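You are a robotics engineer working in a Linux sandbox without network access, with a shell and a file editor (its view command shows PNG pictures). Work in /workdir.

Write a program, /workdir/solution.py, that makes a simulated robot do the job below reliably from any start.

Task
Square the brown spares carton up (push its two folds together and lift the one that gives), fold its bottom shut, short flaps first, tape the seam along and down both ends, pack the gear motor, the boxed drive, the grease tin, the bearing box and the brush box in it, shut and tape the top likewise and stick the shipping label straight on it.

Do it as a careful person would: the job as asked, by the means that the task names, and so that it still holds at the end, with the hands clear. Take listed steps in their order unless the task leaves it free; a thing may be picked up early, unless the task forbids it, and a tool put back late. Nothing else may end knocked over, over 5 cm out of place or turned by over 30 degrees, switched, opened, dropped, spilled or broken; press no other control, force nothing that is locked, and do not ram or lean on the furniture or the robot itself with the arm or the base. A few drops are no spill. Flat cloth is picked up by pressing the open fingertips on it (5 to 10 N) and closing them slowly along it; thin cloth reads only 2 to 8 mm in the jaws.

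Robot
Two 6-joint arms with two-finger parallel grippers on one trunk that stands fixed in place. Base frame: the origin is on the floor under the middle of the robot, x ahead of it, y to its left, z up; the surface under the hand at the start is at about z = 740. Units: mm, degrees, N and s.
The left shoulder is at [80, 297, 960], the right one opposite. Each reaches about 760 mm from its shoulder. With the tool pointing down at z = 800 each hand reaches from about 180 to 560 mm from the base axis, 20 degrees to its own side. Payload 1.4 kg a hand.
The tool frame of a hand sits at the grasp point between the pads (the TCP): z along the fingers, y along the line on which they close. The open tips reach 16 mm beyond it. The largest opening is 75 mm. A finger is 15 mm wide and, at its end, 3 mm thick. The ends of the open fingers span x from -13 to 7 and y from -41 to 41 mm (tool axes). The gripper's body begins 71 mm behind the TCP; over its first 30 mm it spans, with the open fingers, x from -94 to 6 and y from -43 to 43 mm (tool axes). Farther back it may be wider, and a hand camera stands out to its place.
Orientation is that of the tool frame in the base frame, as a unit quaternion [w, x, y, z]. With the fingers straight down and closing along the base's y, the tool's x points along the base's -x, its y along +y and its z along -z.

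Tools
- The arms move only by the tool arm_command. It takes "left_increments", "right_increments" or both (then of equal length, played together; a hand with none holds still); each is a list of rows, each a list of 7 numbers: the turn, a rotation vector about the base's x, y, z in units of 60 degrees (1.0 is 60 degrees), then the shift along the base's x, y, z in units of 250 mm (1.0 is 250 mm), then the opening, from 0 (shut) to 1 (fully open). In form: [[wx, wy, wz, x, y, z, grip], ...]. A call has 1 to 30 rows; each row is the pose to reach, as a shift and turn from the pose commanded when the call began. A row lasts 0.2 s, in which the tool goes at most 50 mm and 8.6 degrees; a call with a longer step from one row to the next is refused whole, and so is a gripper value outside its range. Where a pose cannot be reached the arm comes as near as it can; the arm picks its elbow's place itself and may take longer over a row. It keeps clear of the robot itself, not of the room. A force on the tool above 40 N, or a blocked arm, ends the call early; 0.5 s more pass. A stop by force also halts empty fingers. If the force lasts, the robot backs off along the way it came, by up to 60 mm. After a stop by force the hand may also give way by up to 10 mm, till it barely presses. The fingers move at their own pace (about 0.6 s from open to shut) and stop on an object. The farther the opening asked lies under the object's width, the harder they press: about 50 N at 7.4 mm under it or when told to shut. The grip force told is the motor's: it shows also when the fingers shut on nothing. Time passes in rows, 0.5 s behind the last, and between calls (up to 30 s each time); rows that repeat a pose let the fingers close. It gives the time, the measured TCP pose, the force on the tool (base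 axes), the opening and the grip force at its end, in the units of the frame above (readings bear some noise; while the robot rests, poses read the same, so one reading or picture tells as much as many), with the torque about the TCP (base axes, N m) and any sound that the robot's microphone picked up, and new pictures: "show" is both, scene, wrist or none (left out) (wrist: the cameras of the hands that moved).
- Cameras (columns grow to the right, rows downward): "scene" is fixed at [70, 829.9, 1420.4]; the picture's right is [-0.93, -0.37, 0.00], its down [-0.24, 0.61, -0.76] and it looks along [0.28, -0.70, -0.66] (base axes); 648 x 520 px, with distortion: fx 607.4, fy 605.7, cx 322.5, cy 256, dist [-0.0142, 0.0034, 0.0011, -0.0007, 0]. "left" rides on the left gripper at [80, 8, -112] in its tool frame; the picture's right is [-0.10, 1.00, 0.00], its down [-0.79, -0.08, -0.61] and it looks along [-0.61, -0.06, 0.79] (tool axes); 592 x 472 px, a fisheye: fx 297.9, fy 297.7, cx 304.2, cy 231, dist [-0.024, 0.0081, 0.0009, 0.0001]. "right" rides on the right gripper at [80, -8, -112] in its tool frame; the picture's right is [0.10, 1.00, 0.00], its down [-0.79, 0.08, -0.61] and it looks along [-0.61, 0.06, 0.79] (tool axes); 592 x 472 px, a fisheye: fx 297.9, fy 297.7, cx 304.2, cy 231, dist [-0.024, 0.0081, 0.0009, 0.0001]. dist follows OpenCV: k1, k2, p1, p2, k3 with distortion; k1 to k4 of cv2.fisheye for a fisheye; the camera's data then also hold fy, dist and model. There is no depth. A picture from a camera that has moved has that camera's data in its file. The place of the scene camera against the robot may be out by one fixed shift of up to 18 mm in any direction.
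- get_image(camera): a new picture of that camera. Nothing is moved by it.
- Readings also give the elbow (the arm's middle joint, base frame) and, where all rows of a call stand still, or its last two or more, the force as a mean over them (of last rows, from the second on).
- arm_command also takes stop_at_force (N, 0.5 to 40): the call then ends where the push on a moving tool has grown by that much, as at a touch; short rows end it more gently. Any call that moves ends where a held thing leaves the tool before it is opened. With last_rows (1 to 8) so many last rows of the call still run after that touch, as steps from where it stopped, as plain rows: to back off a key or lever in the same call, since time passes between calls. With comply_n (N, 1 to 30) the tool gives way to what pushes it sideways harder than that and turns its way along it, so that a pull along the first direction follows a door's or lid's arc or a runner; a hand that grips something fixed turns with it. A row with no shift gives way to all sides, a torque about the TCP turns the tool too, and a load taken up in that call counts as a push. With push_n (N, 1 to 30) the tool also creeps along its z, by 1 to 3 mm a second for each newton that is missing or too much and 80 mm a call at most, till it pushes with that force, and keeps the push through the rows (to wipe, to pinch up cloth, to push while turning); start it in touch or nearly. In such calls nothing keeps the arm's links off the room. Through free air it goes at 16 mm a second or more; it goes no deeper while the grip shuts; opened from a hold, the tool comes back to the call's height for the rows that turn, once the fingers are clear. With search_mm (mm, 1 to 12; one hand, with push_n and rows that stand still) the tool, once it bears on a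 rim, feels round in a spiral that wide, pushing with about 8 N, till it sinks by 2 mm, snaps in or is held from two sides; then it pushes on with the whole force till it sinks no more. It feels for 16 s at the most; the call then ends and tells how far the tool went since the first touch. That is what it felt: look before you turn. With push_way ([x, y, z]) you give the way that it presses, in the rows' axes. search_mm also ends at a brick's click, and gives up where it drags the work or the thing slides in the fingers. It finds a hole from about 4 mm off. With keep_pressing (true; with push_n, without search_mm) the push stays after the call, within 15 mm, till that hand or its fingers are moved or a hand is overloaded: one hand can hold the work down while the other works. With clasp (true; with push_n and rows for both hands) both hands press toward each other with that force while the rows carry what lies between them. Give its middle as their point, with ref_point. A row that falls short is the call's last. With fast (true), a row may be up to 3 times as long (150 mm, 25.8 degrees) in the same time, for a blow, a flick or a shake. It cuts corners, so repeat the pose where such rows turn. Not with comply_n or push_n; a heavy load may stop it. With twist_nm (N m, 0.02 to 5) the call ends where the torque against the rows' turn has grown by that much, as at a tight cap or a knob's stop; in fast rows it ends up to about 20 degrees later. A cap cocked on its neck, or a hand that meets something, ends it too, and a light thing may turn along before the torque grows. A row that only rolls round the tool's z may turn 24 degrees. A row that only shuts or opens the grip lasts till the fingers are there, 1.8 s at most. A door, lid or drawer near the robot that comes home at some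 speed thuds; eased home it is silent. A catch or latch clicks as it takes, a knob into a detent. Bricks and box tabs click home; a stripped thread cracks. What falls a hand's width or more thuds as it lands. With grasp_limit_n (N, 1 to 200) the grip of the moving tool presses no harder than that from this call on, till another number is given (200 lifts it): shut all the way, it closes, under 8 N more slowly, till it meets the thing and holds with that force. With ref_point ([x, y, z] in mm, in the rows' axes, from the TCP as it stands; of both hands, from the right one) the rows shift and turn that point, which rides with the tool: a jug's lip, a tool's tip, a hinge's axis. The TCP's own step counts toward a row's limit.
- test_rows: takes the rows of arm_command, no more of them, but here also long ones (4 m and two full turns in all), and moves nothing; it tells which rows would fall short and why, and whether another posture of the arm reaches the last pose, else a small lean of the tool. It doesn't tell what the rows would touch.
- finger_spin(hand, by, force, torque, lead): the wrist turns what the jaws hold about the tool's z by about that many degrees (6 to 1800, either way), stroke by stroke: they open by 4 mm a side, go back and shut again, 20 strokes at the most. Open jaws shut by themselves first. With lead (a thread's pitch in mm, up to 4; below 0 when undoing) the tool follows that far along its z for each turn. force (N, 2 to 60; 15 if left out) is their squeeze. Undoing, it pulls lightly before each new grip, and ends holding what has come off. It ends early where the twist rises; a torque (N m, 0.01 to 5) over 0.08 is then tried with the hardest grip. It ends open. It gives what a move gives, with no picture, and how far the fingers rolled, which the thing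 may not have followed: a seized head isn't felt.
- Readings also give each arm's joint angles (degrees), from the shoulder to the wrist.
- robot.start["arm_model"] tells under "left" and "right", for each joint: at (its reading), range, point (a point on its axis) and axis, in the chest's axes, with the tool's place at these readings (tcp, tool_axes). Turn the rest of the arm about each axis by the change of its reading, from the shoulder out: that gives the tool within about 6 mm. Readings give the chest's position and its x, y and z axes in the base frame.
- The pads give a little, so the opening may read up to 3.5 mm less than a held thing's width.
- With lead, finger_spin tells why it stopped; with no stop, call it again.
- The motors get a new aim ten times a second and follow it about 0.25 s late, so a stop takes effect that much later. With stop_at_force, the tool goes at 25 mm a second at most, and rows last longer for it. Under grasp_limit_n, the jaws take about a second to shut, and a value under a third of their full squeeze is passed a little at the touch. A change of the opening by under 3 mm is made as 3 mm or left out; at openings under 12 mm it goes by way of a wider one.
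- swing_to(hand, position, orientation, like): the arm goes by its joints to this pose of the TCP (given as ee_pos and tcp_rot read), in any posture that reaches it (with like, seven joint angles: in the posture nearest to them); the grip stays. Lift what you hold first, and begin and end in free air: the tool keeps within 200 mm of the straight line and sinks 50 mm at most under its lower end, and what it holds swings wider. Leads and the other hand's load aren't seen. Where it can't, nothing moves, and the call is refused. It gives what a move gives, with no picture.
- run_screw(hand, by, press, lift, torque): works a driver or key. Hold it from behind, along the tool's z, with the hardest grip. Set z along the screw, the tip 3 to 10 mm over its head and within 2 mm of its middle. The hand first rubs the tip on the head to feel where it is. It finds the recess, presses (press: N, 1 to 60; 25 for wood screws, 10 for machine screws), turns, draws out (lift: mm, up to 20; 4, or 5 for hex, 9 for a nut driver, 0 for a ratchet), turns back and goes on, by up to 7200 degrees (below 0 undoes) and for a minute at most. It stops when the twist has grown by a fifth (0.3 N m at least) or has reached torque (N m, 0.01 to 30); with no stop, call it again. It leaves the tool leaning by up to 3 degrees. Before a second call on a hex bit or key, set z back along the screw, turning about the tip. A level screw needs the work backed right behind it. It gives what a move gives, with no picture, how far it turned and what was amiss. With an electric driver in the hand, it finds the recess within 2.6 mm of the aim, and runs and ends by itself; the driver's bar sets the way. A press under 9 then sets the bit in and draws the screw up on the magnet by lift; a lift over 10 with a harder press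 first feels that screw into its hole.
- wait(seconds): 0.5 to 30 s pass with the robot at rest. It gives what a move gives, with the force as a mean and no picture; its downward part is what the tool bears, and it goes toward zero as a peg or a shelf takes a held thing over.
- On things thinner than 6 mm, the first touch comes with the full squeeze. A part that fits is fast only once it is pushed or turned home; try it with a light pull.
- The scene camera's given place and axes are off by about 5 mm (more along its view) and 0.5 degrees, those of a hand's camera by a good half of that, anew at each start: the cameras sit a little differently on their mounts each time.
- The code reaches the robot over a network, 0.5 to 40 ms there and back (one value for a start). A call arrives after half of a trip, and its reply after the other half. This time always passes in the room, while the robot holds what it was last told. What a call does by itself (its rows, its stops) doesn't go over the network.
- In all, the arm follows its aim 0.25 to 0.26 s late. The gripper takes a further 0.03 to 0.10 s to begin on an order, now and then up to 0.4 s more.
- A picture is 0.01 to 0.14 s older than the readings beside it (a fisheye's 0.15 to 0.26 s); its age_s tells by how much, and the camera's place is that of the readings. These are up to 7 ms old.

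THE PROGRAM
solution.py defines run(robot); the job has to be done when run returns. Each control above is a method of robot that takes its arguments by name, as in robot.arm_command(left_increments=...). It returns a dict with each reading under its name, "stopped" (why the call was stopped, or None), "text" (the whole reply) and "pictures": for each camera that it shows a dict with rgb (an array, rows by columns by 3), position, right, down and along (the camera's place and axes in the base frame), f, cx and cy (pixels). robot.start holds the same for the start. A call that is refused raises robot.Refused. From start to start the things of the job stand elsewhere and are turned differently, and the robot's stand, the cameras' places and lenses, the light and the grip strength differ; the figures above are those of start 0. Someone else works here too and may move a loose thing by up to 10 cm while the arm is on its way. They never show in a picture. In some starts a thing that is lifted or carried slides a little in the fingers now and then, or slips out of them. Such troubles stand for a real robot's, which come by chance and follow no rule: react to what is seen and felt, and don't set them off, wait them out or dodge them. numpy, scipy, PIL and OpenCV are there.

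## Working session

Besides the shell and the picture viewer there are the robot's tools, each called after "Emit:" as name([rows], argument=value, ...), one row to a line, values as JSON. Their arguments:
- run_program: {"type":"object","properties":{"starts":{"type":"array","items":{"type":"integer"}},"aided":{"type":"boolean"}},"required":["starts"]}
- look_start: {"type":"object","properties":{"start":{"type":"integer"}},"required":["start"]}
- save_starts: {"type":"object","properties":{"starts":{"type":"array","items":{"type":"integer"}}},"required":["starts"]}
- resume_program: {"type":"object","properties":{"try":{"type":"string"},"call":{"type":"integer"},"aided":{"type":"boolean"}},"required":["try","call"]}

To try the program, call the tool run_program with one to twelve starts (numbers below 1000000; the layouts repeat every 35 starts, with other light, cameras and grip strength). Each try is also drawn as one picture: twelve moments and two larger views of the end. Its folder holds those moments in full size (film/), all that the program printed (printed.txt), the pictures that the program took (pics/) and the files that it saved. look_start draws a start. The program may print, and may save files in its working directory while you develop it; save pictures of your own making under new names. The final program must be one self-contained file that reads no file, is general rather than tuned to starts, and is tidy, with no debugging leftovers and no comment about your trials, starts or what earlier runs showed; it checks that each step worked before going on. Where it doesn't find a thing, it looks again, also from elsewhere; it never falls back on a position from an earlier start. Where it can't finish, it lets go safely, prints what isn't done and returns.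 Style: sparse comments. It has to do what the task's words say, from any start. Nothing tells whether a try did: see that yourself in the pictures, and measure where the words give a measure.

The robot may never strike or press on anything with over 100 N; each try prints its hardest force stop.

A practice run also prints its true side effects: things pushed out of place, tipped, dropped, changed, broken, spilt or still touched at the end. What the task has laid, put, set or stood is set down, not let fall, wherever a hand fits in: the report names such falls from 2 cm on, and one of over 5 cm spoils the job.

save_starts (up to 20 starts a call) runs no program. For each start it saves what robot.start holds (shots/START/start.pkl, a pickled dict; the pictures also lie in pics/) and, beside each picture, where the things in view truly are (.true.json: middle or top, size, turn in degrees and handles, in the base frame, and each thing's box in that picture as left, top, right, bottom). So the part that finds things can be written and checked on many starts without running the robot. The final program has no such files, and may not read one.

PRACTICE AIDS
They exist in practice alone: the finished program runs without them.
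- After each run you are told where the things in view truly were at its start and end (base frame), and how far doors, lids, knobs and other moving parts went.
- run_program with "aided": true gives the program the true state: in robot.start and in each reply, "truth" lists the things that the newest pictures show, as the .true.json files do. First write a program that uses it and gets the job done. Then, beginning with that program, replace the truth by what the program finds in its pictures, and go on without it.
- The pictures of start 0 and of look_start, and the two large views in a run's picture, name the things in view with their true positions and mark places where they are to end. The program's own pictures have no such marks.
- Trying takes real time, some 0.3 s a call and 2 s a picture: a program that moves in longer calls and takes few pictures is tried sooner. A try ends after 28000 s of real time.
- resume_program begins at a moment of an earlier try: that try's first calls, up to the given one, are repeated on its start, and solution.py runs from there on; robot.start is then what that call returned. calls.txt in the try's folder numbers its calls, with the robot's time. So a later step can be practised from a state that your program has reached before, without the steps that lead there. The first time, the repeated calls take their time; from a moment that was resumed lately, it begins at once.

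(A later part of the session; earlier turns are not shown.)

Emit:
run_program(starts=[14,15,16,17,18,19,20,21,22,23,24,25], aided=true)

```text
start 14: the program ran to its end; ended at 914 s after 492 calls; force stops 0; side effects: none; picture: runs/106_start14/film.png
truly, at the start (base frame, mm): brown spares carton middle [496.0, 77.0, 742.0], turned -76.0 degrees; gear motor middle [456.0, -458.0, 760.0], turned 71.0 degrees; brown spares carton inside top [452.0, 67.0, 823.0], turned -76.0 degrees; boxed drive middle [471.0, 452.0, 756.0], turned -70.0 degrees; grease tin middle [556.0, -458.0, 760.0], turned 124.0 degrees; bearing box middle [394.0, 270.0, 754.0], turned 76.0 degrees; brush box middle [450.0, 348.0, 751.0], turned -126.0 degrees; shipping label middle [665.0, 236.0, 815.0], turned -76.0 degrees; brown spares carton left bottom flap middle [402.0, 91.0, 748.0], turned to 0.0 degrees (shut 90.0, open 0.0); brown spares carton front bottom flap middle [407.0, 56.0, 742.0], turned to 0.0 degrees (shut 90.0, open 0.0); brown spares carton back bottom flap middle [445.0, -100.0, 751.0], turned to 0.0 degrees (shut 90.0, open 0.0); brown spares carton left wall middle [487.0, 111.0, 748.0], turned to 2.0 degrees (shut 90.0, open 0.0); brown spares carton right bottom flap middle [457.0, -133.0, 745.0], turned to -0.0 degrees (shut 90.0, open 0.0); brown spares carton left top flap middle [572.0, 132.0, 748.0], turned to 0.0 degrees (shut 90.0, open 0.0); brown spares carton back wall middle [533.0, -78.0, 751.0], turned to 178.0 degrees (shut 90.0, open 0.0); brown spares carton front top flap middle [584.0, 99.0, 742.0], turned to 0.0 degrees (shut 90.0, open 0.0)
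truly, at the end (base frame, mm): brown spares carton middle [444.0, 67.0, 792.0], turned -37.0 degrees; shipping label middle [419.0, 26.0, 845.0], turned -128.0 degrees; brown spares carton left top flap middle [335.0, 48.0, 839.0], turned to 90.0 degrees (shut 90.0, open 0.0); brown spares carton left wall middle [302.0, 72.0, 792.0], turned to 89.5 degrees (shut 90.0, open 0.0); brown spares carton back top flap middle [371.0, -32.0, 843.0], turned to 90.2 degrees (shut 90.0, open 0.0); brown spares carton back wall middle [347.0, -64.0, 792.0], turned to 90.5 degrees (shut 90.0, open 0.0); brown spares carton front top flap middle [420.0, 35.0, 843.0], turned to 90.3 degrees (shut 90.0, open 0.0); brown spares carton right top flap middle [456.0, -44.0, 839.0], turned to 90.0 degrees (shut 90.0, open 0.0); red tape gun middle [511.0, -291.0, 769.0], turned 19.0 degrees; brown spares carton right wall middle [489.0, -69.0, 792.0], turned to 89.5 degrees (shut 90.0, open 0.0)
truly, parts that move: brown spares carton left bottom flap turns from 90 (shut) to 0 (open) degrees: 0 at the start, 0 to 142 on the way, 89.7 at the end; brown spares carton front bottom flap turns from 90 (shut) to 0 (open) degrees: 0 at the start, -4.5 to 90.3 on the way, 90 at the end; brown spares carton back bottom flap turns from 90 (shut) to 0 (open) degrees: 0 at the start, -2.8 to 90.3 on the way, 90 at the end; brown spares carton left wall turns from 90 (shut) to 0 (open) degrees: 2 at the start, 2 to 135 on the way, 89.5 at the end; brown spares carton right bottom flap turns from 90 (shut) to 0 (open) degrees: -0 at the start, -0.1 to 142.5 on the way, 89.7 at the end; brown spares carton left top flap turns from 90 (shut) to 0 (open) degrees: 0 at the start, -73.4 to 128.5 on the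 way, 90 at the end; brown spares carton back wall turns from 90 (shut) to 0 (open) degrees: 178 at the start, 45 to 178 on the way, 90.5 at the end; brown spares carton front top flap turns from 90 (shut) to 0 (open) degrees: 0 at the start, -0.5 to 90.3 on the way, 90.3 at the end
AGAIN t=474 pack the grease tin the grease tin is not where it was ['pack:1775', 'carry:1754', 'confirm:1031']
AGAIN t=499 pack the grease tin the grease tin is not where it was ['pack:1775', 'carry:1754', 'confirm:1031']

start 15: the program ran to its end; ended at 172 s after 117 calls; force stops 0; side effects: none; picture: runs/106_start15/film.png
truly, at the start (base frame, mm): brown spares carton middle [407.0, 61.0, 742.0], turned -74.0 degrees; gear motor middle [325.0, -432.0, 760.0], turned 97.0 degrees; brown spares carton inside top [364.0, 49.0, 823.0], turned -74.0 degrees; boxed drive middle [335.0, 272.0, 756.0], turned 136.0 degrees; grease tin middle [549.0, -444.0, 760.0], turned 41.0 degrees; bearing box middle [424.0, 396.0, 754.0], turned -97.0 degrees; brush box middle [462.0, 249.0, 751.0], turned -53.0 degrees; shipping label middle [617.0, 294.0, 815.0], turned -104.0 degrees; brown spares carton left wall middle [397.0, 95.0, 748.0], turned to 2.0 degrees (shut 90.0, open 0.0); brown spares carton left bottom flap middle [313.0, 71.0, 748.0], turned to 0.0 degrees (shut 90.0, open 0.0); brown spares carton left top flap middle [481.0, 119.0, 748.0], turned to 0.0 degrees (shut 90.0, open 0.0); brown spares carton front bottom flap middle [319.0, 36.0, 742.0], turned to 0.0 degrees (shut 90.0, open 0.0); brown spares carton front top flap middle [495.0, 86.0, 742.0], turned to 0.0 degrees (shut 90.0, open 0.0); red tape gun middle [469.0, -275.0, 769.0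], turned 20.0 degrees; label feeder middle [643.0, 288.0, 777.0], turned -104.0 degrees; brown spares carton back wall middle [451.0, -93.0, 751.0], turned to 178.0 degrees (shut 90.0, open 0.0)
truly, at the end (base frame, mm): gear motor middle [325.0, -432.0, 760.0], turned 97.0 degrees; brown spares carton inside top [349.0, 276.0, 823.0], turned -87.0 degrees; boxed drive middle [340.0, 416.0, 756.0], turned 93.0 degrees; grease tin middle [549.0, -444.0, 760.0], turned 41.0 degrees; bearing box middle [419.0, 434.0, 754.0], turned -47.0 degrees; brush box middle [474.0, 413.0, 751.0], turned -87.0 degrees; shipping label middle [617.0, 294.0, 815.0], turned -104.0 degrees; brown spares carton left bottom flap middle [305.0, 309.0, 748.0], turned to 0.3 degrees (shut 90.0, open 0.0); brown spares carton front bottom flap middle [302.0, 274.0, 742.0], turned to 0.0 degrees (shut 90.0, open 0.0); brown spares carton left wall middle [392.0, 314.0, 748.0], turned to 2.0 degrees (shut 90.0, open 0.0); brown spares carton back bottom flap middle [310.0, 115.0, 751.0], turned to 0.1 degrees (shut 90.0, open 0.0); brown spares carton right bottom flap middle [316.0, 80.0, 745.0], turned to -0.0 degrees (shut 90.0, open 0.0); brown spares carton left top flap middle [479.0, 318.0, 748.0], turned to 0.0 degrees (shut 90.0, open 0.0); brown spares carton front top flap middle [485.0, 283.0, 742.0], turned to 0.0 degrees (shut 90.0, open 0.0); brown spares carton right wall middle [403.0, 84.0, 745.0], turned to 2.0 degrees (shut 90.0, open 0.0); brown spares carton back wall middle [401.0, 119.0, 751.0], turned to 178.0 degrees (shut 90.0, open 0.0)
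truly, parts that move: brown spares carton left wall turns from 90 (shut) to 0 (open) degrees: 2 at the start, 2 to 2 on the way, 2 at the end; brown spares carton left bottom flap turns from 90 (shut) to 0 (open) degrees: 0 at the start, 0 to 0.3 on the way, 0.3 at the end; brown spares carton left top flap turns from 90 (shut) to 0 (open) degrees: 0 at the start, 0 to 0 on the way, 0 at the end; brown spares carton front bottom flap turns from 90 (shut) to 0 (open) degrees: 0 at the start, 0 to 0.1 on the way, 0 at the end; brown spares carton front top flap turns from 90 (shut) to 0 (open) degrees: 0 at the start, 0 to 0 on the way, 0 at the end; brown spares carton back wall turns from 90 (shut) to 0 (open) degrees: 178 at the start, 178 to 178 on the way, 178 at the end; brown spares carton right bottom flap turns from 90 (shut) to 0 (open) degrees: -0 at the start, -0 to -0 on the way, -0 at the end; brown spares carton back bottom flap turns from 90 (shut) to 0 (open) degrees: 0 at the start, 0 to 0.1 on the way, 0.1 at the end
AGAIN t=94 stand the carton up no flap between the fingers at 0.0 mm ['stand_up:1174', 'pinch:1183']
AGAIN t=110 stand the carton up the carton is not as it should be ['look_again:1800', 'see_carton:1017']
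AGAIN t=126 stand the carton up the carton is not as it should be ['look_again:1800', 'see_carton:1017']
AGAIN t=141 stand the carton up the carton is not as it should be ['look_again:1800', 'see_carton:1017']
AGAIN t=156 stand the carton up the carton is not as it should be ['look_again:1800', 'see_carton:1017']
AGAIN t=172 stand the carton up the carton is not as it should be ['look_again:1800', 'see_carton:1017']
FAILED stand the carton up out of patience ['attempt:1822', 'note:1943']

start 16: the program ran to its end; ended at 831 s after 481 calls; force stops 2, the hardest at 43 N; side effects: none; picture: runs/106_start16/film.png
truly, at the start (base frame, mm): brown spares carton middle [435.0, 130.0, 742.0], turned -90.0 degrees; gear motor middle [392.0, -408.0, 760.0], turned -58.0 degrees; brown spares carton inside top [390.0, 130.0, 823.0], turned -90.0 degrees; boxed drive middle [354.0, 391.0, 756.0], turned 95.0 degrees; grease tin middle [510.0, -429.0, 760.0], turned -61.0 degrees; bearing box middle [428.0, 328.0, 754.0], turned 93.0 degrees; brush box middle [653.0, 195.0, 751.0], turned -176.0 degrees; shipping label middle [555.0, 345.0, 815.0], turned -90.0 degrees; brown spares carton left bottom flap middle [348.0, 165.0, 748.0], turned to 0.0 degrees (shut 90.0, open 0.0); brown spares carton front bottom flap middle [344.0, 130.0, 742.0], turned to 0.0 degrees (shut 90.0, open 0.0); brown spares carton left wall middle [435.0, 165.0, 748.0], turned to 2.0 degrees (shut 90.0, open 0.0); brown spares carton left top flap middle [522.0, 165.0, 748.0], turned to 0.0 degrees (shut 90.0, open 0.0); brown spares carton front top flap middle [526.0, 130.0, 742.0], turned to 0.0 degrees (shut 90.0, open 0.0); brown spares carton back bottom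 flap middle [344.0, -30.0, 751.0], turned to 0.0 degrees (shut 90.0, open 0.0); label feeder middle [581.0, 345.0, 777.0], turned -90.0 degrees; brown spares carton back wall middle [435.0, -30.0, 751.0], turned to 178.0 degrees (shut 90.0, open 0.0)
truly, at the end (base frame, mm): brown spares carton middle [526.0, 74.0, 792.0], turned -58.0 degrees; gear motor middle [514.0, -3.0, 767.0], turned 45.0 degrees; boxed drive middle [458.0, 91.0, 763.0], turned 32.0 degrees; grease tin middle [462.0, -44.0, 767.0], turned 94.0 degrees; brush box middle [435.0, 16.0, 754.0], turned -149.0 degrees; shipping label middle [555.0, 345.0, 815.0], turned -90.0 degrees; brown spares carton back top flap middle [390.0, -16.0, 884.0], turned to 1.4 degrees (shut 90.0, open 0.0); brown spares carton left top flap middle [419.0, 94.0, 841.0], turned to 87.0 degrees (shut 90.0, open 0.0); brown spares carton left wall middle [396.0, 128.0, 792.0], turned to 88.3 degrees (shut 90.0, open 0.0); brown spares carton front top flap middle [512.0, 65.0, 880.0], turned to 24.3 degrees (shut 90.0, open 0.0); brown spares carton right top flap middle [498.0, -37.0, 846.0], turned to 80.2 degrees (shut 90.0, open 0.0); brown spares carton back wall middle [390.0, -16.0, 792.0], turned to 91.7 degrees (shut 90.0, open 0.0); brown spares carton right wall middle [520.0, -71.0, 792.0], turned to 88.3 degrees (shut 90.0, open 0.0); brown spares carton back bottom flap middle [424.0, 5.0, 742.0], turned to 90.0 degrees (shut 90.0, open 0.0); brown spares carton front bottom flap middle [492.0, 52.0, 742.0], turned to 90.0 degrees (shut 90.0, open 0.0); brown spares carton right bottom flap middle [497.0, -36.0, 745.0], turned to 89.7 degrees (shut 90.0, open 0.0)
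truly, parts that move: brown spares carton left bottom flap turns from 90 (shut) to 0 (open) degrees: 0 at the start, 0 to 151.4 on the way, 89.7 at the end; brown spares carton front bottom flap turns from 90 (shut) to 0 (open) degrees: 0 at the start, -6.1 to 90.3 on the way, 90 at the end; brown spares carton left wall turns from 90 (shut) to 0 (open) degrees: 2 at the start, 2 to 135 on the way, 88.3 at the end; brown spares carton left top flap turns from 90 (shut) to 0 (open) degrees: 0 at the start, -73.3 to 129.2 on the way, 87 at the end; brown spares carton front top flap turns from 90 (shut) to 0 (open) degrees: 0 at the start, -0.2 to 55.7 on the way, 24.3 at the end; brown spares carton back bottom flap turns from 90 (shut) to 0 (open) degrees: 0 at the start, -2.7 to 90.3 on the way, 90 at the end; brown spares carton back wall turns from 90 (shut) to 0 (open) degrees: 178 at the start, 45 to 178 on the way, 91.7 at the end; brown spares carton right bottom flap turns from 90 (shut) to 0 (open) degrees: -0 at the start, -0 to 143 on the way, 89.7 at the end
AGAIN t=483 pack the grease tin the grease tin is not where it was ['pack:1775', 'carry:1754', 'confirm:1031']
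AGAIN t=730 fold the long top flaps stopped in row 3 (right hand): the force on the tool passed its limit at 43 N (the readings are from after the ['fold_long:1312', 'fold_pair:1254', 'track:368']
AGAIN t=750 fold the long top flaps stopped in row 6 (right hand): the force on the tool passed its limit at 41 N (the readings are from after the ['fold_long:1312', 'fold_pair:1254', 'track:368']
FAILED fold the long top flaps it does not take effect ['attempt:1823']

start 17: the program ran to its end; ended at 811 s after 452 calls; force stops 0; side effects: so gun is still touched; picture: runs/106_start17/film.png
truly, at the start (base frame, mm): brown spares carton middle [385.0, 130.0, 742.0], turned -90.0 degrees; gear motor middle [291.0, -410.0, 760.0], turned -160.0 degrees; brown spares carton inside top [340.0, 130.0, 823.0], turned -90.0 degrees; boxed drive middle [247.0, 332.0, 756.0], turned -85.0 degrees; grease tin middle [505.0, -374.0, 760.0], turned 90.0 degrees; bearing box middle [337.0, 423.0, 754.0], turned -114.0 degrees; brush box middle [382.0, 298.0, 751.0], turned 50.0 degrees; shipping label middle [505.0, 345.0, 815.0], turned -90.0 degrees; brown spares carton left bottom flap middle [298.0, 165.0, 748.0], turned to 0.0 degrees (shut 90.0, open 0.0); brown spares carton left wall middle [385.0, 165.0, 748.0], turned to 2.0 degrees (shut 90.0, open 0.0); brown spares carton front bottom flap middle [294.0, 130.0, 742.0], turned to 0.0 degrees (shut 90.0, open 0.0); brown spares carton left top flap middle [472.0, 165.0, 748.0], turned to 0.0 degrees (shut 90.0, open 0.0); red tape gun middle [409.0, -246.0, 769.0], turned 10.0 degrees; label feeder middle [531.0, 345.0, 777.0], turned -90.0 degrees; brown spares carton front top flap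 middle [476.0, 130.0, 742.0], turned to 0.0 degrees (shut 90.0, open 0.0); brown spares carton back bottom flap middle [294.0, -30.0, 751.0], turned to 0.0 degrees (shut 90.0, open 0.0)
truly, at the end (base frame, mm): brown spares carton middle [469.0, 36.0, 792.0], turned -39.0 degrees; grease tin middle [451.0, -97.0, 767.0], turned 139.0 degrees; brush box middle [406.0, -48.0, 754.0], turned 53.0 degrees; shipping label middle [505.0, 345.0, 815.0], turned -90.0 degrees; red tape gun middle [501.0, -558.0, 776.0], turned 73.0 degrees; brown spares carton front top flap middle [449.0, 12.0, 869.0], turned to 51.0 degrees (shut 90.0, open 0.0); brown spares carton left top flap middle [359.0, 20.0, 841.0], turned to 87.3 degrees (shut 90.0, open 0.0); brown spares carton back top flap middle [387.0, -67.0, 869.0], turned to 50.8 degrees (shut 90.0, open 0.0); brown spares carton left wall middle [327.0, 45.0, 792.0], turned to 89.8 degrees (shut 90.0, open 0.0); brown spares carton right top flap middle [478.0, -75.0, 841.0], turned to 87.3 degrees (shut 90.0, open 0.0); brown spares carton back wall middle [367.0, -92.0, 792.0], turned to 90.2 degrees (shut 90.0, open 0.0); brown spares carton back bottom flap middle [393.0, -60.0, 742.0], turned to 90.0 degrees (shut 90.0, open 0.0); brown spares carton right wall middle [510.0, -101.0, 792.0], turned to 89.8 degrees (shut 90.0, open 0.0); brown spares carton right bottom flap middle [478.0, -75.0, 745.0], turned to 89.7 degrees (shut 90.0, open 0.0); parcel tape roll middle [860.0, -430.0, 764.0], turned -70.0 degrees; label feeder middle [531.0, 345.0, 777.0], turned -90.0 degrees
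truly, parts that move: brown spares carton left bottom flap turns from 90 (shut) to 0 (open) degrees: 0 at the start, 0 to 140.8 on the way, 89.7 at the end; brown spares carton left wall turns from 90 (shut) to 0 (open) degrees: 2 at the start, 2 to 135 on the way, 89.8 at the end; brown spares carton front bottom flap turns from 90 (shut) to 0 (open) degrees: 0 at the start, -2.1 to 90.3 on the way, 90 at the end; brown spares carton left top flap turns from 90 (shut) to 0 (open) degrees: 0 at the start, -74 to 125.2 on the way, 87.3 at the end; brown spares carton front top flap turns from 90 (shut) to 0 (open) degrees: 0 at the start, -1.3 to 90.3 on the way, 51 at the end; brown spares carton back bottom flap turns from 90 (shut) to 0 (open) degrees: 0 at the start, -2.7 to 90.3 on the way, 90 at the end; brown spares carton right bottom flap turns from 90 (shut) to 0 (open) degrees: -0 at the start, -0 to 144.9 on the way, 89.7 at the end; brown spares carton right wall turns from 90 (shut) to 0 (open) degrees: 2 at the start, 2 to 135 on the way, 89.8 at the end
AGAIN t=217 tape the bottom stopped in row 7 (right hand): the held thing left the tool; the commanded pose is now the measured one ['tape:1423', 'take_gun:1362', 'move:351']
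AGAIN t=701 tape the top stopped in row 7 (right hand): the held thing left the tool; the commanded pose is now the measured one ['tape:1447', 'travel:937', 'travel:425']
AGAIN t=731 tape the top the gun is not between the fingers ['tape:1422', 'turn_gun:1407', 'take_gun:1358']
AGAIN t=758 tape the top the gun is not between the fingers ['tape:1422', 'turn_gun:1407', 'take_gun:1358']
AGAIN t=786 tape the top the gun is not between the fingers ['tape:1422', 'turn_gun:1407', 'take_gun:1358']
AGAIN t=811 tape the top the gun is not between the fingers ['tape:1422', 'turn_gun:1407', 'take_gun:1358']
FAILED tape the top out of patience ['attempt:1822', 'note:1943']

start 18: the program ran to its end; ended at 651 s after 353 calls; force stops 0; side effects: so label is still touched; picture: runs/106_start18/film.png
truly, at the start (base frame, mm): brown spares carton middle [481.0, 161.0, 742.0], turned -79.0 degrees; gear motor middle [503.0, -325.0, 760.0], turned -117.0 degrees; brown spares carton inside top [437.0, 152.0, 823.0], turned -79.0 degrees; boxed drive middle [421.0, 431.0, 756.0], turned -117.0 degrees; grease tin middle [700.0, -330.0, 760.0], turned -8.0 degrees; bearing box middle [578.0, 506.0, 754.0], turned 84.0 degrees; brush box middle [410.0, 330.0, 751.0], turned -99.0 degrees; shipping label middle [675.0, 399.0, 815.0], turned -120.0 degrees; brown spares carton back bottom flap middle [423.0, -14.0, 751.0], turned to 0.0 degrees (shut 90.0, open 0.0); brown spares carton left bottom flap middle [389.0, 178.0, 748.0], turned to 0.0 degrees (shut 90.0, open 0.0); brown spares carton right bottom flap middle [433.0, -48.0, 745.0], turned to -0.0 degrees (shut 90.0, open 0.0); brown spares carton left wall middle [474.0, 195.0, 748.0],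 turned to 2.0 degrees (shut 90.0, open 0.0); brown spares carton front bottom flap middle [392.0, 143.0, 742.0], turned to 0.0 degrees (shut 90.0, open 0.0); brown spares carton left top flap middle [560.0, 212.0, 748.0], turned to 0.0 degrees (shut 90.0, open 0.0); brown spares carton back wall middle [512.0, 4.0, 751.0], turned to 178.0 degrees (shut 90.0, open 0.0); brown spares carton right wall middle [519.0, -31.0, 745.0], turned to 2.0 degrees (shut 90.0, open 0.0)
truly, at the end (base frame, mm): brown spares carton middle [480.0, -4.0, 792.0], turned -91.0 degrees; gear motor middle [421.0, -63.0, 767.0], turned -1.0 degrees; brown spares carton inside top [399.0, -2.0, 748.0], turned -91.0 degrees; boxed drive middle [429.0, 40.0, 763.0], turned 174.0 degrees; grease tin middle [371.0, -65.0, 767.0], turned -165.0 degrees; bearing box middle [578.0, 506.0, 754.0], turned 84.0 degrees; brush box middle [410.0, 331.0, 751.0], turned -98.0 degrees; shipping label middle [675.0, 399.0, 815.0], turned -120.0 degrees; label feeder middle [697.0, 386.0, 777.0], turned -120.0 degrees; brown spares carton right top flap middle [395.0, -143.0, 872.0], turned to -34.9 degrees (shut 90.0, open 0.0); brown spares carton right wall middle [395.0, -119.0, 792.0], turned to 89.8 degrees (shut 90.0, open 0.0); brown spares carton back top flap middle [317.0, -1.0, 884.0], turned to 0.6 degrees (shut 90.0, open 0.0); red tape gun middle [362.0, -524.0, 769.0], turned 39.0 degrees; brown spares carton right bottom flap middle [397.0, -79.0, 746.0], turned to 89.9 degrees (shut 90.0, open 0.0); brown spares carton front top flap middle [480.0, -4.0, 884.0], turned to 0.4 degrees (shut 90.0, open 0.0); brown spares carton back wall middle [317.0, -1.0, 792.0], turned to 90.2 degrees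 (shut 90.0, open 0.0)
truly, parts that move: brown spares carton back bottom flap turns from 90 (shut) to 0 (open) degrees: 0 at the start, -2.2 to 90.3 on the way, 90.2 at the end; brown spares carton left bottom flap turns from 90 (shut) to 0 (open) degrees: 0 at the start, 0 to 145.6 on the way, 89.9 at the end; brown spares carton right bottom flap turns from 90 (shut) to 0 (open) degrees: -0 at the start, -0.1 to 143.4 on the way, 89.9 at the end; brown spares carton left wall turns from 90 (shut) to 0 (open) degrees: 2 at the start, 2 to 135 on the way, 89.8 at the end; brown spares carton front bottom flap turns from 90 (shut) to 0 (open) degrees: 0 at the start, -2.2 to 90.3 on the way, 90.2 at the end; brown spares carton left top flap turns from 90 (shut) to 0 (open) degrees: 0 at the start, -73.9 to 0.5 on the way, -35.5 at the end; brown spares carton back wall turns from 90 (shut) to 0 (open) degrees: 178 at the start, 45 to 178 on the way, 90.2 at the end; brown spares carton right wall turns from 90 (shut) to 0 (open) degrees: 2 at the start, 2 to 135 on the way, 89.8 at the end
AGAIN t=484 pack the grease tin the grease tin is not where it was ['pack:1772', 'carry:1754', 'confirm:1031']
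AGAIN t=525 pack the grease tin the grease tin is not where it was ['pack:1775', 'carry:1754', 'confirm:1031']
AGAIN t=587 pack the bearing box the fingers have met the bearing box ['pack:1775', 'carry:1757']
AGAIN t=608 pack the bearing box the fingers have met the bearing box ['pack:1775', 'carry:1757']
AGAIN t=629 pack the bearing box the fingers have met the bearing box ['pack:1775', 'carry:1757']
AGAIN t=651 pack the bearing box the fingers have met the bearing box ['pack:1775', 'carry:1757']
FAILED pack the bearing box out of patience ['attempt:1822', 'note:1943']

start 19: the program ran to its end; ended at 817 s after 483 calls; force stops 1, the hardest at 42 N; side effects: none; picture: runs/106_start19/film.png
truly, at the start (base frame, mm): brown spares carton middle [424.0, 161.0, 742.0], turned -58.0 degrees; gear motor middle [350.0, -342.0, 760.0], turned -167.0 degrees; brown spares carton inside top [386.0, 137.0, 823.0], turned -58.0 degrees; boxed drive middle [331.0, 400.0, 756.0], turned -97.0 degrees; grease tin middle [567.0, -318.0, 760.0], turned 1.0 degrees; bearing box middle [313.0, 481.0, 754.0], turned 170.0 degrees; brush box middle [438.0, 381.0, 751.0], turned -83.0 degrees; shipping label middle [624.0, 399.0, 815.0], turned -67.0 degrees; brown spares carton front bottom flap middle [346.0, 112.0, 742.0], turned to 0.0 degrees (shut 90.0, open 0.0); brown spares carton left bottom flap middle [331.0, 144.0, 748.0], turned to 0.0 degrees (shut 90.0, open 0.0); brown spares carton back bottom flap middle [432.0, -23.0, 751.0], turned to 0.0 degrees (shut 90.0, open 0.0); brown spares carton right bottom flap middle [454.0, -51.0, 745.0], turned to -0.0 degrees (shut 90.0, open 0.0); brown spares carton left wall middle [405.0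, 190.0, 748.0], turned to 2.0 degrees (shut 90.0, open 0.0); brown spares carton left top flap middle [479.0, 237.0, 748.0], turned to 0.0 degrees (shut 90.0, open 0.0); brown spares carton back wall middle [509.0, 25.0, 751.0], turned to 178.0 degrees (shut 90.0, open 0.0); brown spares carton right wall middle [528.0, -5.0, 745.0], turned to 2.0 degrees (shut 90.0, open 0.0)
truly, at the end (base frame, mm): brown spares carton middle [473.0, 32.0, 792.0], turned -48.0 degrees; gear motor middle [477.0, -45.0, 767.0], turned 46.0 degrees; boxed drive middle [404.0, 37.0, 763.0], turned -141.0 degrees; grease tin middle [443.0, -95.0, 767.0], turned 32.0 degrees; shipping label middle [624.0, 399.0, 815.0], turned -67.0 degrees; brown spares carton back top flap middle [357.0, -82.0, 884.0], turned to 1.2 degrees (shut 90.0, open 0.0); brown spares carton left top flap middle [364.0, 31.0, 841.0], turned to 87.5 degrees (shut 90.0, open 0.0); brown spares carton front top flap middle [461.0, 20.0, 880.0], turned to 24.0 degrees (shut 90.0, open 0.0); brown spares carton right top flap middle [466.0, -83.0, 846.0], turned to 79.6 degrees (shut 90.0, open 0.0); brown spares carton left wall middle [336.0, 61.0, 792.0], turned to 88.1 degrees (shut 90.0, open 0.0); brown spares carton back wall middle [356.0, -83.0, 792.0], turned to 91.9 degrees (shut 90.0, open 0.0); brown spares carton right wall middle [493.0, -112.0, 792.0], turned to 88.1 degrees (shut 90.0, open 0.0); brown spares carton front bottom flap middle [443.0, 4.0, 742.0], turned to 90.0 degrees (shut 90.0, open 0.0); brown spares carton back bottom flap middle [386.0, -55.0, 742.0], turned to 90.0 degrees (shut 90.0, open 0.0); brown spares carton right bottom flap middle [465.0, -83.0, 745.0], turned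 to 89.7 degrees (shut 90.0, open 0.0)
truly, parts that move: brown spares carton front bottom flap turns from 90 (shut) to 0 (open) degrees: 0 at the start, -8.4 to 90.3 on the way, 90 at the end; brown spares carton left bottom flap turns from 90 (shut) to 0 (open) degrees: 0 at the start, 0 to 150.6 on the way, 89.7 at the end; brown spares carton back bottom flap turns from 90 (shut) to 0 (open) degrees: 0 at the start, -7.3 to 90.3 on the way, 90 at the end; brown spares carton right bottom flap turns from 90 (shut) to 0 (open) degrees: -0 at the start, -0.1 to 144.2 on the way, 89.7 at the end; brown spares carton left wall turns from 90 (shut) to 0 (open) degrees: 2 at the start, 2 to 135 on the way, 88.1 at the end; brown spares carton left top flap turns from 90 (shut) to 0 (open) degrees: 0 at the start, -72.8 to 130.2 on the way, 87.5 at the end; brown spares carton back wall turns from 90 (shut) to 0 (open) degrees: 178 at the start, 45 to 178 on the way, 91.9 at the end; brown spares carton right wall turns from 90 (shut) to 0 (open) degrees: 2 at the start, 2 to 135 on the way, 88.1 at the end
AGAIN t=499 pack the grease tin the grease tin is not where it was ['pack:1775', 'carry:1754', 'confirm:1031']
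AGAIN t=519 pack the grease tin the grease tin is not where it was ['pack:1775', 'carry:1754', 'confirm:1031']
AGAIN t=714 fold the long top flaps stopped in row 5 (right hand): the force on the tool passed its limit at 42 N (the readings are from after the ['fold_long:1312', 'fold_pair:1254', 'track:368']
FAILED fold the long top flaps it does not take effect ['attempt:1823']

start 20: the program ran to its end; ended at 882 s after 471 calls; force stops 0; side effects: none; picture: runs/106_start20/film.png
truly, at the start (base frame, mm): brown spares carton middle [435.0, 80.0, 742.0], turned -90.0 degrees; gear motor middle [335.0, -447.0, 760.0], turned -76.0 degrees; brown spares carton inside top [390.0, 80.0, 823.0], turned -90.0 degrees; boxed drive middle [480.0, 402.0, 756.0], turned -178.0 degrees; grease tin middle [577.0, -440.0, 760.0], turned 135.0 degrees; bearing box middle [293.0, 429.0, 754.0], turned -146.0 degrees; brush box middle [391.0, 398.0, 751.0], turned -76.0 degrees; shipping label middle [555.0, 295.0, 815.0], turned -90.0 degrees; brown spares carton back bottom flap middle [344.0, -80.0, 751.0], turned to 0.0 degrees (shut 90.0, open 0.0); brown spares carton front bottom flap middle [344.0, 80.0, 742.0], turned to 0.0 degrees (shut 90.0, open 0.0); brown spares carton back wall middle [435.0, -80.0, 751.0], turned to 178.0 degrees (shut 90.0, open 0.0); brown spares carton left bottom flap middle [348.0, 115.0, 748.0], turned to 0.0 degrees (shut 90.0, open 0.0); brown spares carton left wall middle [435.0, 115.0, 748.0], turned to 2.0 degrees (shut 90.0, open 0.0); brown spares carton back top flap middle [526.0, -80.0, 751.0], turned to 0.0 degrees (shut 90.0, open 0.0); brown spares carton front top flap middle [526.0, 80.0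, 742.0], turned to 0.0 degrees (shut 90.0, open 0.0); brown spares carton left top flap middle [522.0, 115.0, 748.0], turned to 0.0 degrees (shut 90.0, open 0.0)
truly, at the end (base frame, mm): brown spares carton middle [456.0, 47.0, 792.0], turned -39.0 degrees; shipping label middle [424.0, -2.0, 845.0], turned -130.0 degrees; brown spares carton left top flap middle [345.0, 32.0, 839.0], turned to 90.0 degrees (shut 90.0, open 0.0); brown spares carton back top flap middle [377.0, -47.0, 843.0], turned to 90.2 degrees (shut 90.0, open 0.0); brown spares carton back wall middle [351.0, -78.0, 792.0], turned to 89.5 degrees (shut 90.0, open 0.0); red tape gun middle [459.0, -304.0, 769.0], turned 11.0 degrees; brown spares carton left wall middle [314.0, 58.0, 792.0], turned to 90.5 degrees (shut 90.0, open 0.0); brown spares carton right top flap middle [463.0, -64.0, 839.0], turned to 90.0 degrees (shut 90.0, open 0.0); brown spares carton front top flap middle [431.0, 16.0, 843.0], turned to 90.3 degrees (shut 90.0, open 0.0); brown spares carton right wall middle [494.0, -90.0, 792.0], turned to 90.5 degrees (shut 90.0, open 0.0); label feeder middle [581.0, 295.0, 777.0], turned -90.0 degrees
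truly, parts that move: brown spares carton back bottom flap turns from 90 (shut) to 0 (open) degrees: 0 at the start, -3.4 to 90.3 on the way, 90 at the end; brown spares carton front bottom flap turns from 90 (shut) to 0 (open) degrees: 0 at the start, -2.1 to 90.3 on the way, 90 at the end; brown spares carton back wall turns from 90 (shut) to 0 (open) degrees: 178 at the start, 45 to 178 on the way, 89.5 at the end; brown spares carton left bottom flap turns from 90 (shut) to 0 (open) degrees: 0 at the start, 0 to 141.7 on the way, 89.7 at the end; brown spares carton left wall turns from 90 (shut) to 0 (open) degrees: 2 at the start, 2 to 135 on the way, 90.5 at the end; brown spares carton back top flap turns from 90 (shut) to 0 (open) degrees: 0 at the start, -8.1 to 90.3 on the way, 90.2 at the end; brown spares carton front top flap turns from 90 (shut) to 0 (open) degrees: 0 at the start, -1 to 90.3 on the way, 90.3 at the end; brown spares carton left top flap turns from 90 (shut) to 0 (open) degrees: 0 at the start, -73.7 to 126.4 on the way, 90 at the end

start 21: the program ran to its end; ended at 925 s after 503 calls; force stops 1, the hardest at 40 N; side effects: none; picture: runs/106_start21/film.png
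truly, at the start (base frame, mm): brown spares carton middle [435.0, 130.0, 742.0], turned -90.0 degrees; gear motor middle [304.0, -435.0, 760.0], turned -26.0 degrees; brown spares carton inside top [390.0, 130.0, 823.0], turned -90.0 degrees; boxed drive middle [390.0, 434.0, 756.0], turned 72.0 degrees; grease tin middle [412.0, -387.0, 760.0], turned 21.0 degrees; bearing box middle [291.0, 469.0, 754.0], turned 177.0 degrees; brush box middle [305.0, 401.0, 751.0], turned -180.0 degrees; shipping label middle [555.0, 345.0, 815.0], turned -90.0 degrees; brown spares carton left bottom flap middle [348.0, 165.0, 748.0], turned to 0.0 degrees (shut 90.0, open 0.0); brown spares carton front bottom flap middle [344.0, 130.0, 742.0], turned to 0.0 degrees (shut 90.0, open 0.0); brown spares carton left wall middle [435.0, 165.0, 748.0], turned to 2.0 degrees (shut 90.0, open 0.0); red tape gun middle [459.0, -246.0, 769.0], turned 10.0 degrees; brown spares carton left top flap middle [522.0, 165.0, 748.0], turned to 0.0 degrees (shut 90.0, open 0.0); brown spares carton back bottom flap middle [344.0, -30.0, 751.0], turned to 0.0 degrees (shut 90.0, open 0.0); label feeder middle [581.0, 345.0, 777.0], turned -90.0 degrees; brown spares carton back wall middle [435.0, -30.0, 751.0], turned to 178.0 degrees (shut 90.0, open 0.0)
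truly, at the end (base frame, mm): brown spares carton middle [465.0, 102.0, 792.0], turned -39.0 degrees; shipping label middle [434.0, 54.0, 845.0], turned -128.0 degrees; brown spares carton left top flap middle [356.0, 86.0, 839.0], turned to 90.0 degrees (shut 90.0, open 0.0); brown spares carton left wall middle [324.0, 111.0, 792.0], turned to 88.3 degrees (shut 90.0, open 0.0); brown spares carton front top flap middle [439.0, 71.0, 843.0], turned to 90.3 degrees (shut 90.0, open 0.0); red tape gun middle [460.0, -247.0, 769.0], turned 11.0 degrees; brown spares carton back top flap middle [391.0, 4.0, 843.0], turned to 90.2 degrees (shut 90.0, open 0.0); brown spares carton back wall middle [365.0, -28.0, 792.0], turned to 91.7 degrees (shut 90.0, open 0.0); brown spares carton right top flap middle [473.0, -12.0, 839.0], turned to 90.0 degrees (shut 90.0, open 0.0); label feeder middle [581.0, 345.0, 777.0], turned -90.0 degrees; brown spares carton right wall middle [505.0, -37.0, 792.0], turned to 88.3 degrees (shut 90.0, open 0.0)
truly, parts that move: brown spares carton left bottom flap turns from 90 (shut) to 0 (open) degrees: 0 at the start, 0 to 145.2 on the way, 89.7 at the end; brown spares carton front bottom flap turns from 90 (shut) to 0 (open) degrees: 0 at the start, -2.3 to 90.3 on the way, 90 at the end; brown spares carton left wall turns from 90 (shut) to 0 (open) degrees: 2 at the start, 2 to 135 on the way, 88.3 at the end; brown spares carton left top flap turns from 90 (shut) to 0 (open) degrees: 0 at the start, -73 to 127.8 on the way, 90 at the end; brown spares carton back bottom flap turns from 90 (shut) to 0 (open) degrees: 0 at the start, -2.8 to 90.3 on the way, 90 at the end; brown spares carton back wall turns from 90 (shut) to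 0 (open) degrees: 178 at the start, 45 to 178 on the way, 91.7 at the end; brown spares carton right bottom flap turns from 90 (shut) to 0 (open) degrees: -0 at the start, -0 to 142.7 on the way, 89.7 at the end; brown spares carton right wall turns from 90 (shut) to 0 (open) degrees: 2 at the start, 2 to 135 on the way, 88.3 at the end
AGAIN t=678 fold the long top flaps stopped in row 4 (right hand): the force on the tool passed its limit at 40 N (the readings are from after the ['fold_long:1312', 'fold_pair:1254', 'track:368']
AGAIN t=797 tape the top right hand out of reach, approached as far as the arm can ['tape:1469', 'go:1438', 'move:351']

start 22: the program ran to its end; ended at 696 s after 374 calls; force stops 0; side effects: none; picture: runs/106_start22/film.png
truly, at the start (base frame, mm): brown spares carton middle [535.0, 230.0, 742.0], turned -90.0 degrees; gear motor middle [487.0, -280.0, 760.0], turned -73.0 degrees; brown spares carton inside top [490.0, 230.0, 823.0], turned -90.0 degrees; boxed drive middle [466.0, 597.0, 756.0], turned -87.0 degrees; grease tin middle [630.0, -320.0, 760.0], turned 54.0 degrees; bearing box middle [389.0, 377.0, 754.0], turned 67.0 degrees; brush box middle [576.0, 435.0, 751.0], turned -7.0 degrees; shipping label middle [655.0, 445.0, 815.0], turned -90.0 degrees; brown spares carton back bottom flap middle [444.0, 70.0, 751.0], turned to 0.0 degrees (shut 90.0, open 0.0); brown spares carton left bottom flap middle [448.0, 265.0, 748.0], turned to 0.0 degrees (shut 90.0, open 0.0); brown spares carton front bottom flap middle [444.0, 230.0, 742.0], turned to 0.0 degrees (shut 90.0, open 0.0); brown spares carton back wall middle [535.0, 70.0, 751.0], turned to 178.0 degrees (shut 90.0, open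 0.0); brown spares carton left wall middle [535.0, 265.0, 748.0], turned to 2.0 degrees (shut 90.0, open 0.0); red tape gun middle [559.0, -146.0, 769.0], turned 10.0 degrees; brown spares carton back top flap middle [626.0, 70.0, 751.0], turned to 0.0 degrees (shut 90.0, open 0.0); brown spares carton left top flap middle [622.0, 265.0, 748.0], turned to 0.0 degrees (shut 90.0, open 0.0)
truly, at the end (base frame, mm): brown spares carton middle [532.0, 69.0, 792.0], turned -89.0 degrees; gear motor middle [480.0, 14.0, 767.0], turned 14.0 degrees; brown spares carton inside top [450.0, 67.0, 748.0], turned -89.0 degrees; boxed drive middle [472.0, 121.0, 763.0], turned -178.0 degrees; grease tin middle [423.0, -8.0, 767.0], turned -126.0 degrees; bearing box middle [421.0, 129.0, 761.0], turned 4.0 degrees; brush box middle [576.0, 435.0, 751.0], turned -7.0 degrees; shipping label middle [655.0, 445.0, 815.0], turned -90.0 degrees; label feeder middle [681.0, 445.0, 777.0], turned -90.0 degrees; brown spares carton left top flap middle [447.0, 208.0, 872.0], turned to -35.2 degrees (shut 90.0, open 0.0); brown spares carton left wall middle [448.0, 184.0, 792.0], turned to 90.0 degrees (shut 90.0, open 0.0); brown spares carton right top flap middle [453.0, -73.0, 872.0], turned to -35.3 degrees (shut 90.0, open 0.0); brown spares carton left bottom flap middle [449.0, 144.0, 746.0], turned to 89.9 degrees (shut 90.0, open 0.0); red tape gun middle [430.0, -482.0, 769.0], turned 49.0 degrees; brown spares carton right wall middle [453.0, -49.0, 792.0], turned to 90.0 degrees (shut 90.0, open 0.0); brown spares carton back top flap middle [369.0, 66.0, 884.0], turned to 0.4 degrees (shut 90.0, open 0.0)
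truly, parts that move: brown spares carton back bottom flap turns from 90 (shut) to 0 (open) degrees: 0 at the start, -3.9 to 90.3 on the way, 90.1 at the end; brown spares carton left bottom flap turns from 90 (shut) to 0 (open) degrees: 0 at the start, 0 to 146.9 on the way, 89.9 at the end; brown spares carton front bottom flap turns from 90 (shut) to 0 (open) degrees: 0 at the start, -2.4 to 90.3 on the way, 90.2 at the end; brown spares carton back wall turns from 90 (shut) to 0 (open) degrees: 178 at the start, 45 to 178 on the way, 90 at the end; brown spares carton left wall turns from 90 (shut) to 0 (open) degrees: 2 at the start, 2 to 135 on the way, 90 at the end; brown spares carton back top flap turns from 90 (shut) to 0 (open) degrees: 0 at the start, -3.7 to 2.1 on the way, 0.4 at the end; brown spares carton left top flap turns from 90 (shut) to 0 (open) degrees: 0 at the start, -72.9 to 0.8 on the way, -35.2 at the end; brown spares carton right bottom flap turns from 90 (shut) to 0 (open) degrees: -0 at the start, -0 to 143.5 on the way, 89.9 at the end
AGAIN t=336 tape the bottom right hand out of reach, approached as far as the arm can ['tape:1477', 'go:1438', 'move:351']
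AGAIN t=527 pack the grease tin the grease tin is not where it was ['pack:1772', 'carry:1754', 'confirm:1031']
AGAIN t=600 pack the bearing box the bearing box is not where it was ['pack:1775', 'carry:1754', 'confirm:1031']
AGAIN t=651 pack the brush box the brush box is not where it was ['pack:1772', 'carry:1754', 'confirm:1031']
AGAIN t=673 pack the brush box the brush box is not where it was ['pack:1772', 'carry:1754', 'confirm:1031']
AGAIN t=696 pack the brush box the brush box is not where it was ['pack:1772', 'carry:1754', 'confirm:1031']
FAILED pack the brush box out of patience ['attempt:1822', 'note:1943']

start 23: the program ran to its end; ended at 939 s after 495 calls; force stops 0; side effects: none; picture: runs/106_start23/film.png
truly, at the start (base frame, mm): brown spares carton middle [487.0, 29.0, 742.0], turned -83.0 degrees; gear motor middle [445.0, -523.0, 760.0], turned -39.0 degrees; brown spares carton inside top [443.0, 24.0, 823.0], turned -83.0 degrees; boxed drive middle [498.0, 221.0, 756.0], turned 78.0 degrees; grease tin middle [613.0, -500.0, 760.0], turned -171.0 degrees; bearing box middle [410.0, 301.0, 754.0], turned 46.0 degrees; brush box middle [579.0, 310.0, 751.0], turned -175.0 degrees; shipping label middle [679.0, 258.0, 815.0], turned -120.0 degrees; red tape gun middle [595.0, -312.0, 769.0], turned 10.0 degrees; brown spares carton right bottom flap middle [423.0, -175.0, 745.0], turned to -0.0 degrees (shut 90.0, open 0.0); brown spares carton back bottom flap middle [415.0, -141.0, 751.0], turned to 0.0 degrees (shut 90.0, open 0.0); brown spares carton right wall middle [510.0, -165.0, 745.0], turned to 2.0 degrees (shut 90.0, open 0.0)
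truly, at the end (base frame, mm): brown spares carton middle [495.0, 58.0, 792.0], turned -37.0 degrees; shipping label middle [472.0, 19.0, 845.0], turned -125.0 degrees; brown spares carton left top flap middle [385.0, 38.0, 839.0], turned to 90.0 degrees (shut 90.0, open 0.0); brown spares carton left wall middle [352.0, 62.0, 792.0], turned to 90.2 degrees (shut 90.0, open 0.0); brown spares carton back top flap middle [421.0, -40.0, 843.0], turned to 90.2 degrees (shut 90.0, open 0.0); brown spares carton back wall middle [397.0, -73.0, 792.0], turned to 89.8 degrees (shut 90.0, open 0.0); brown spares carton front top flap middle [471.0, 25.0, 843.0], turned to 90.3 degrees (shut 90.0, open 0.0); brown spares carton right top flap middle [507.0, -53.0, 839.0], turned to 90.0 degrees (shut 90.0, open 0.0); brown spares carton right wall middle [540.0, -77.0, 792.0], turned to 90.2 degrees (shut 90.0, open 0.0); red tape gun middle [596.0, -312.0, 769.0], turned 9.0 degrees
truly, parts that move: brown spares carton right bottom flap turns from 90 (shut) to 0 (open) degrees: -0 at the start, -0 to 148.7 on the way, 89.7 at the end; brown spares carton back bottom flap turns from 90 (shut) to 0 (open) degrees: 0 at the start, -3.5 to 90.3 on the way, 90 at the end; brown spares carton right wall turns from 90 (shut) to 0 (open) degrees: 2 at the start, 2 to 135 on the way, 90.2 at the end; brown spares carton left bottom flap turns from 90 (shut) to 0 (open) degrees: 0 at the start, 0 to 143.9 on the way, 89.8 at the end; brown spares carton back wall turns from 90 (shut) to 0 (open) degrees: 178 at the start, 45 to 178 on the way, 89.8 at the end; brown spares carton front bottom flap turns from 90 (shut) to 0 (open) degrees: 0 at the start, -2.1 to 90.3 on the way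, 90 at the end; brown spares carton left wall turns from 90 (shut) to 0 (open) degrees: 2 at the start, 2 to 135 on the way, 90.2 at the end; brown spares carton back top flap turns from 90 (shut) to 0 (open) degrees: 0 at the start, -9.2 to 90.3 on the way, 90.2 at the end
AGAIN t=323 tape the bottom right hand out of reach, approached as far as the arm can ['tape:1477', 'go:1438', 'move:351']
AGAIN t=874 rub the label down it found no way there; nothing moved ['rub_label:1547', 'move:345', 'ask:1915']

start 24: the program ran to its end; ended at 666 s after 362 calls; force stops 0; side effects: grease tin was let fall 2 cm into its place; picture: runs/106_start24/film.png
truly, at the start (base frame, mm): brown spares carton middle [471.0, 66.0, 742.0], turned -77.0 degrees; gear motor middle [411.0, -506.0, 760.0], turned 72.0 degrees; brown spares carton inside top [427.0, 56.0, 823.0], turned -77.0 degrees; boxed drive middle [477.0, 282.0, 756.0], turned 35.0 degrees; grease tin middle [680.0, -482.0, 760.0], turned 7.0 degrees; bearing box middle [386.0, 318.0, 754.0], turned -28.0 degrees; brush box middle [661.0, 385.0, 751.0], turned 134.0 degrees; shipping label middle [742.0, 197.0, 815.0], turned -70.0 degrees; brown spares carton right bottom flap middle [430.0, -144.0, 745.0], turned to -0.0 degrees (shut 90.0, open 0.0); brown spares carton back bottom flap middle [418.0, -111.0, 751.0], turned to 0.0 degrees (shut 90.0, open 0.0)
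truly, at the end (base frame, mm): brown spares carton middle [534.0, -9.0, 792.0], turned -91.0 degrees; gear motor middle [474.0, -48.0, 767.0], turned -178.0 degrees; boxed drive middle [484.0, 46.0, 763.0], turned -5.0 degrees; grease tin middle [426.0, -61.0, 767.0], turned -123.0 degrees; bearing box middle [423.0, 51.0, 761.0], turned -180.0 degrees; brush box middle [604.0, 331.0, 751.0], turned 135.0 degrees; shipping label middle [742.0, 197.0, 815.0], turned -70.0 degrees; label feeder middle [766.0, 205.0, 777.0], turned -70.0 degrees; brown spares carton right top flap middle [448.0, -146.0, 872.0], turned to -35.0 degrees (shut 90.0, open 0.0); brown spares carton left top flap middle [456.0, 132.0, 874.0], turned to -32.1 degrees (shut 90.0, open 0.0); brown spares carton left wall middle [455.0, 111.0, 792.0], turned to 90.7 degrees (shut 90.0, open 0.0); brown spares carton back top flap middle [371.0, -3.0, 884.0], turned to 0.5 degrees (shut 90.0, open 0.0); brown spares carton left bottom flap middle [453.0, 70.0, 746.0], turned to 89.9 degrees (shut 90.0, open 0.0); brown spares carton right wall middle [449.0, -123.0, 792.0], turned to 90.7 degrees (shut 90.0, open 0.0); carton middle [1010.0, 430.0, 820.0], turned -93.0 degrees; brown spares carton front top flap middle [534.0, -9.0, 884.0], turned to -0.5 degrees (shut 90.0, open 0.0)
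truly, parts that move: brown spares carton right bottom flap turns from 90 (shut) to 0 (open) degrees: -0 at the start, -0 to 145.4 on the way, 89.9 at the end; brown spares carton back bottom flap turns from 90 (shut) to 0 (open) degrees: 0 at the start, -2.4 to 90.3 on the way, 90.2 at the end; brown spares carton left bottom flap turns from 90 (shut) to 0 (open) degrees: 0 at the start, 0 to 144.6 on the way, 89.9 at the end; brown spares carton left wall turns from 90 (shut) to 0 (open) degrees: 2 at the start, 2 to 135 on the way, 90.7 at the end; brown spares carton front bottom flap turns from 90 (shut) to 0 (open) degrees: 0 at the start, -2.1 to 90.3 on the way, 90.1 at the end; brown spares carton back wall turns from 90 (shut) to 0 (open) degrees: 178 at the start, 45 to 178 on the way, 89.3 at the end; brown spares carton left top flap turns from 90 (shut) to 0 (open) degrees: 0 at the start, -73.1 to 0.6 on the way, -32.1 at the end; brown spares carton front top flap turns from 90 (shut) to 0 (open) degrees: 0 at the start, -0.5 to 9.6 on the way, -0.5 at the end
AGAIN t=298 tape the bottom right hand out of reach, approached as far as the arm can ['tape:1477', 'go:1438', 'move:351']
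AGAIN t=419 pack the gear motor the gear motor is not where it was ['pack:1775', 'carry:1754', 'confirm:1031']
AGAIN t=505 pack the grease tin the grease tin is not where it was ['pack:1772', 'carry:1754', 'confirm:1031']
AGAIN t=555 pack the grease tin the grease tin is not where it was ['pack:1775', 'carry:1754', 'confirm:1031']
AGAIN t=576 pack the grease tin the grease tin is not where it was ['pack:1775', 'carry:1754', 'confirm:1031']
AGAIN t=666 pack the brush box the brush box is not where it was ['pack:1772', 'carry:1754', 'confirm:1031']
FAILED pack the brush box out of patience ['attempt:1822', 'note:1943']

start 25: the program ran to its end; ended at 165 s after 119 calls; force stops 0; side effects: none; picture: runs/106_start25/film.png
truly, at the start (base frame, mm): brown spares carton middle [364.0, 26.0, 742.0], turned -88.0 degrees; gear motor middle [300.0, -485.0, 760.0], turned -133.0 degrees; brown spares carton inside top [320.0, 25.0, 823.0], turned -88.0 degrees; boxed drive middle [384.0, 309.0, 756.0], turned -97.0 degrees; grease tin middle [470.0, -502.0, 760.0], turned -81.0 degrees; bearing box middle [348.0, 196.0, 754.0], turned -38.0 degrees; brush box middle [258.0, 231.0, 751.0], turned -135.0 degrees; shipping label middle [524.0, 290.0, 815.0], turned -94.0 degrees; red tape gun middle [391.0, -319.0, 769.0], turned 11.0 degrees; brown spares carton right bottom flap middle [283.0, -171.0, 745.0], turned to -0.0 degrees (shut 90.0, open 0.0); brown spares carton right wall middle [370.0, -169.0, 745.0], turned to 2.0 degrees (shut 90.0, open 0.0); brown spares carton back bottom flap middle [278.0, -136.0, 751.0], turned to 0.0 degrees (shut 90.0, open 0.0); brown spares carton back wall middle [369.0, -133.0, 751.0], turned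 to 178.0 degrees (shut 90.0, open 0.0); label feeder middle [550.0, 288.0, 777.0], turned -94.0 degrees; brown spares carton back top flap middle [461.0, -131.0, 751.0], turned to 0.0 degrees (shut 90.0, open 0.0)
truly, at the end (base frame, mm): gear motor middle [300.0, -485.0, 760.0], turned -133.0 degrees; brown spares carton inside top [280.0, 372.0, 823.0], turned -82.0 degrees; boxed drive middle [365.0, 524.0, 756.0], turned -85.0 degrees; grease tin middle [470.0, -502.0, 760.0], turned -81.0 degrees; bearing box middle [299.0, 511.0, 754.0], turned -82.0 degrees; brush box middle [219.0, 495.0, 751.0], turned -82.0 degrees; shipping label middle [524.0, 290.0, 815.0], turned -94.0 degrees; brown spares carton back bottom flap middle [254.0, 207.0, 751.0], turned to 0.3 degrees (shut 90.0, open 0.0); brown spares carton back wall middle [345.0, 219.0, 751.0], turned to 178.0 degrees (shut 90.0, open 0.0); brown spares carton front bottom flap middle [234.0, 366.0, 742.0], turned to 0.0 degrees (shut 90.0, open 0.0); brown spares carton right bottom flap middle [263.0, 173.0, 745.0], turned to 0.1 degrees (shut 90.0, open 0.0); brown spares carton left bottom flap middle [233.0, 401.0, 748.0], turned to 0.2 degrees (shut 90.0, open 0.0); brown spares carton right wall middle [350.0, 184.0, 745.0], turned to 2.0 degrees (shut 90.0, open 0.0); brown spares carton left wall middle [319.0, 412.0, 748.0], turned to 2.0 degrees (shut 90.0, open 0.0); brown spares carton back top flap middle [436.0, 231.0, 751.0], turned to 0.3 degrees (shut 90.0, open 0.0); brown spares carton front top flap middle [415.0, 390.0, 742.0], turned to 0.0 degrees (shut 90.0, open 0.0)
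truly, parts that move: brown spares carton right bottom flap turns from 90 (shut) to 0 (open) degrees: -0 at the start, -0 to 0.1 on the way, 0.1 at the end; brown spares carton right wall turns from 90 (shut) to 0 (open) degrees: 2 at the start, 2 to 2 on the way, 2 at the end; brown spares carton back bottom flap turns from 90 (shut) to 0 (open) degrees: 0 at the start, 0 to 0.3 on the way, 0.3 at the end; brown spares carton back wall turns from 90 (shut) to 0 (open) degrees: 178 at the start, 178 to 178 on the way, 178 at the end; brown spares carton back top flap turns from 90 (shut) to 0 (open) degrees: 0 at the start, 0 to 0.3 on the way, 0.3 at the end; brown spares carton left bottom flap turns from 90 (shut) to 0 (open) degrees: 0 at the start, 0 to 0.2 on the way, 0.2 at the end; brown spares carton left wall turns from 90 (shut) to 0 (open) degrees: 2 at the start, 2 to 2 on the way, 2 at the end; brown spares carton front bottom flap turns from 90 (shut) to 0 (open) degrees: 0 at the start, 0 to 0 on the way, 0 at the end
AGAIN t=91 square the carton the carton is not as it should be ['square:1149', 'see_carton:1017']
AGAIN t=106 square the carton the carton is not as it should be ['look_again:1800', 'see_carton:1017']
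AGAIN t=120 square the carton the carton is not as it should be ['look_again:1800', 'see_carton:1017']
AGAIN t=135 square the carton the carton is not as it should be ['look_again:1800', 'see_carton:1017']
AGAIN t=150 square the carton the carton is not as it should be ['look_again:1800', 'see_carton:1017']
AGAIN t=165 square the carton the carton is not as it should be ['look_again:1800', 'see_carton:1017']
FAILED square the carton out of patience ['attempt:1822', 'note:1943']
```

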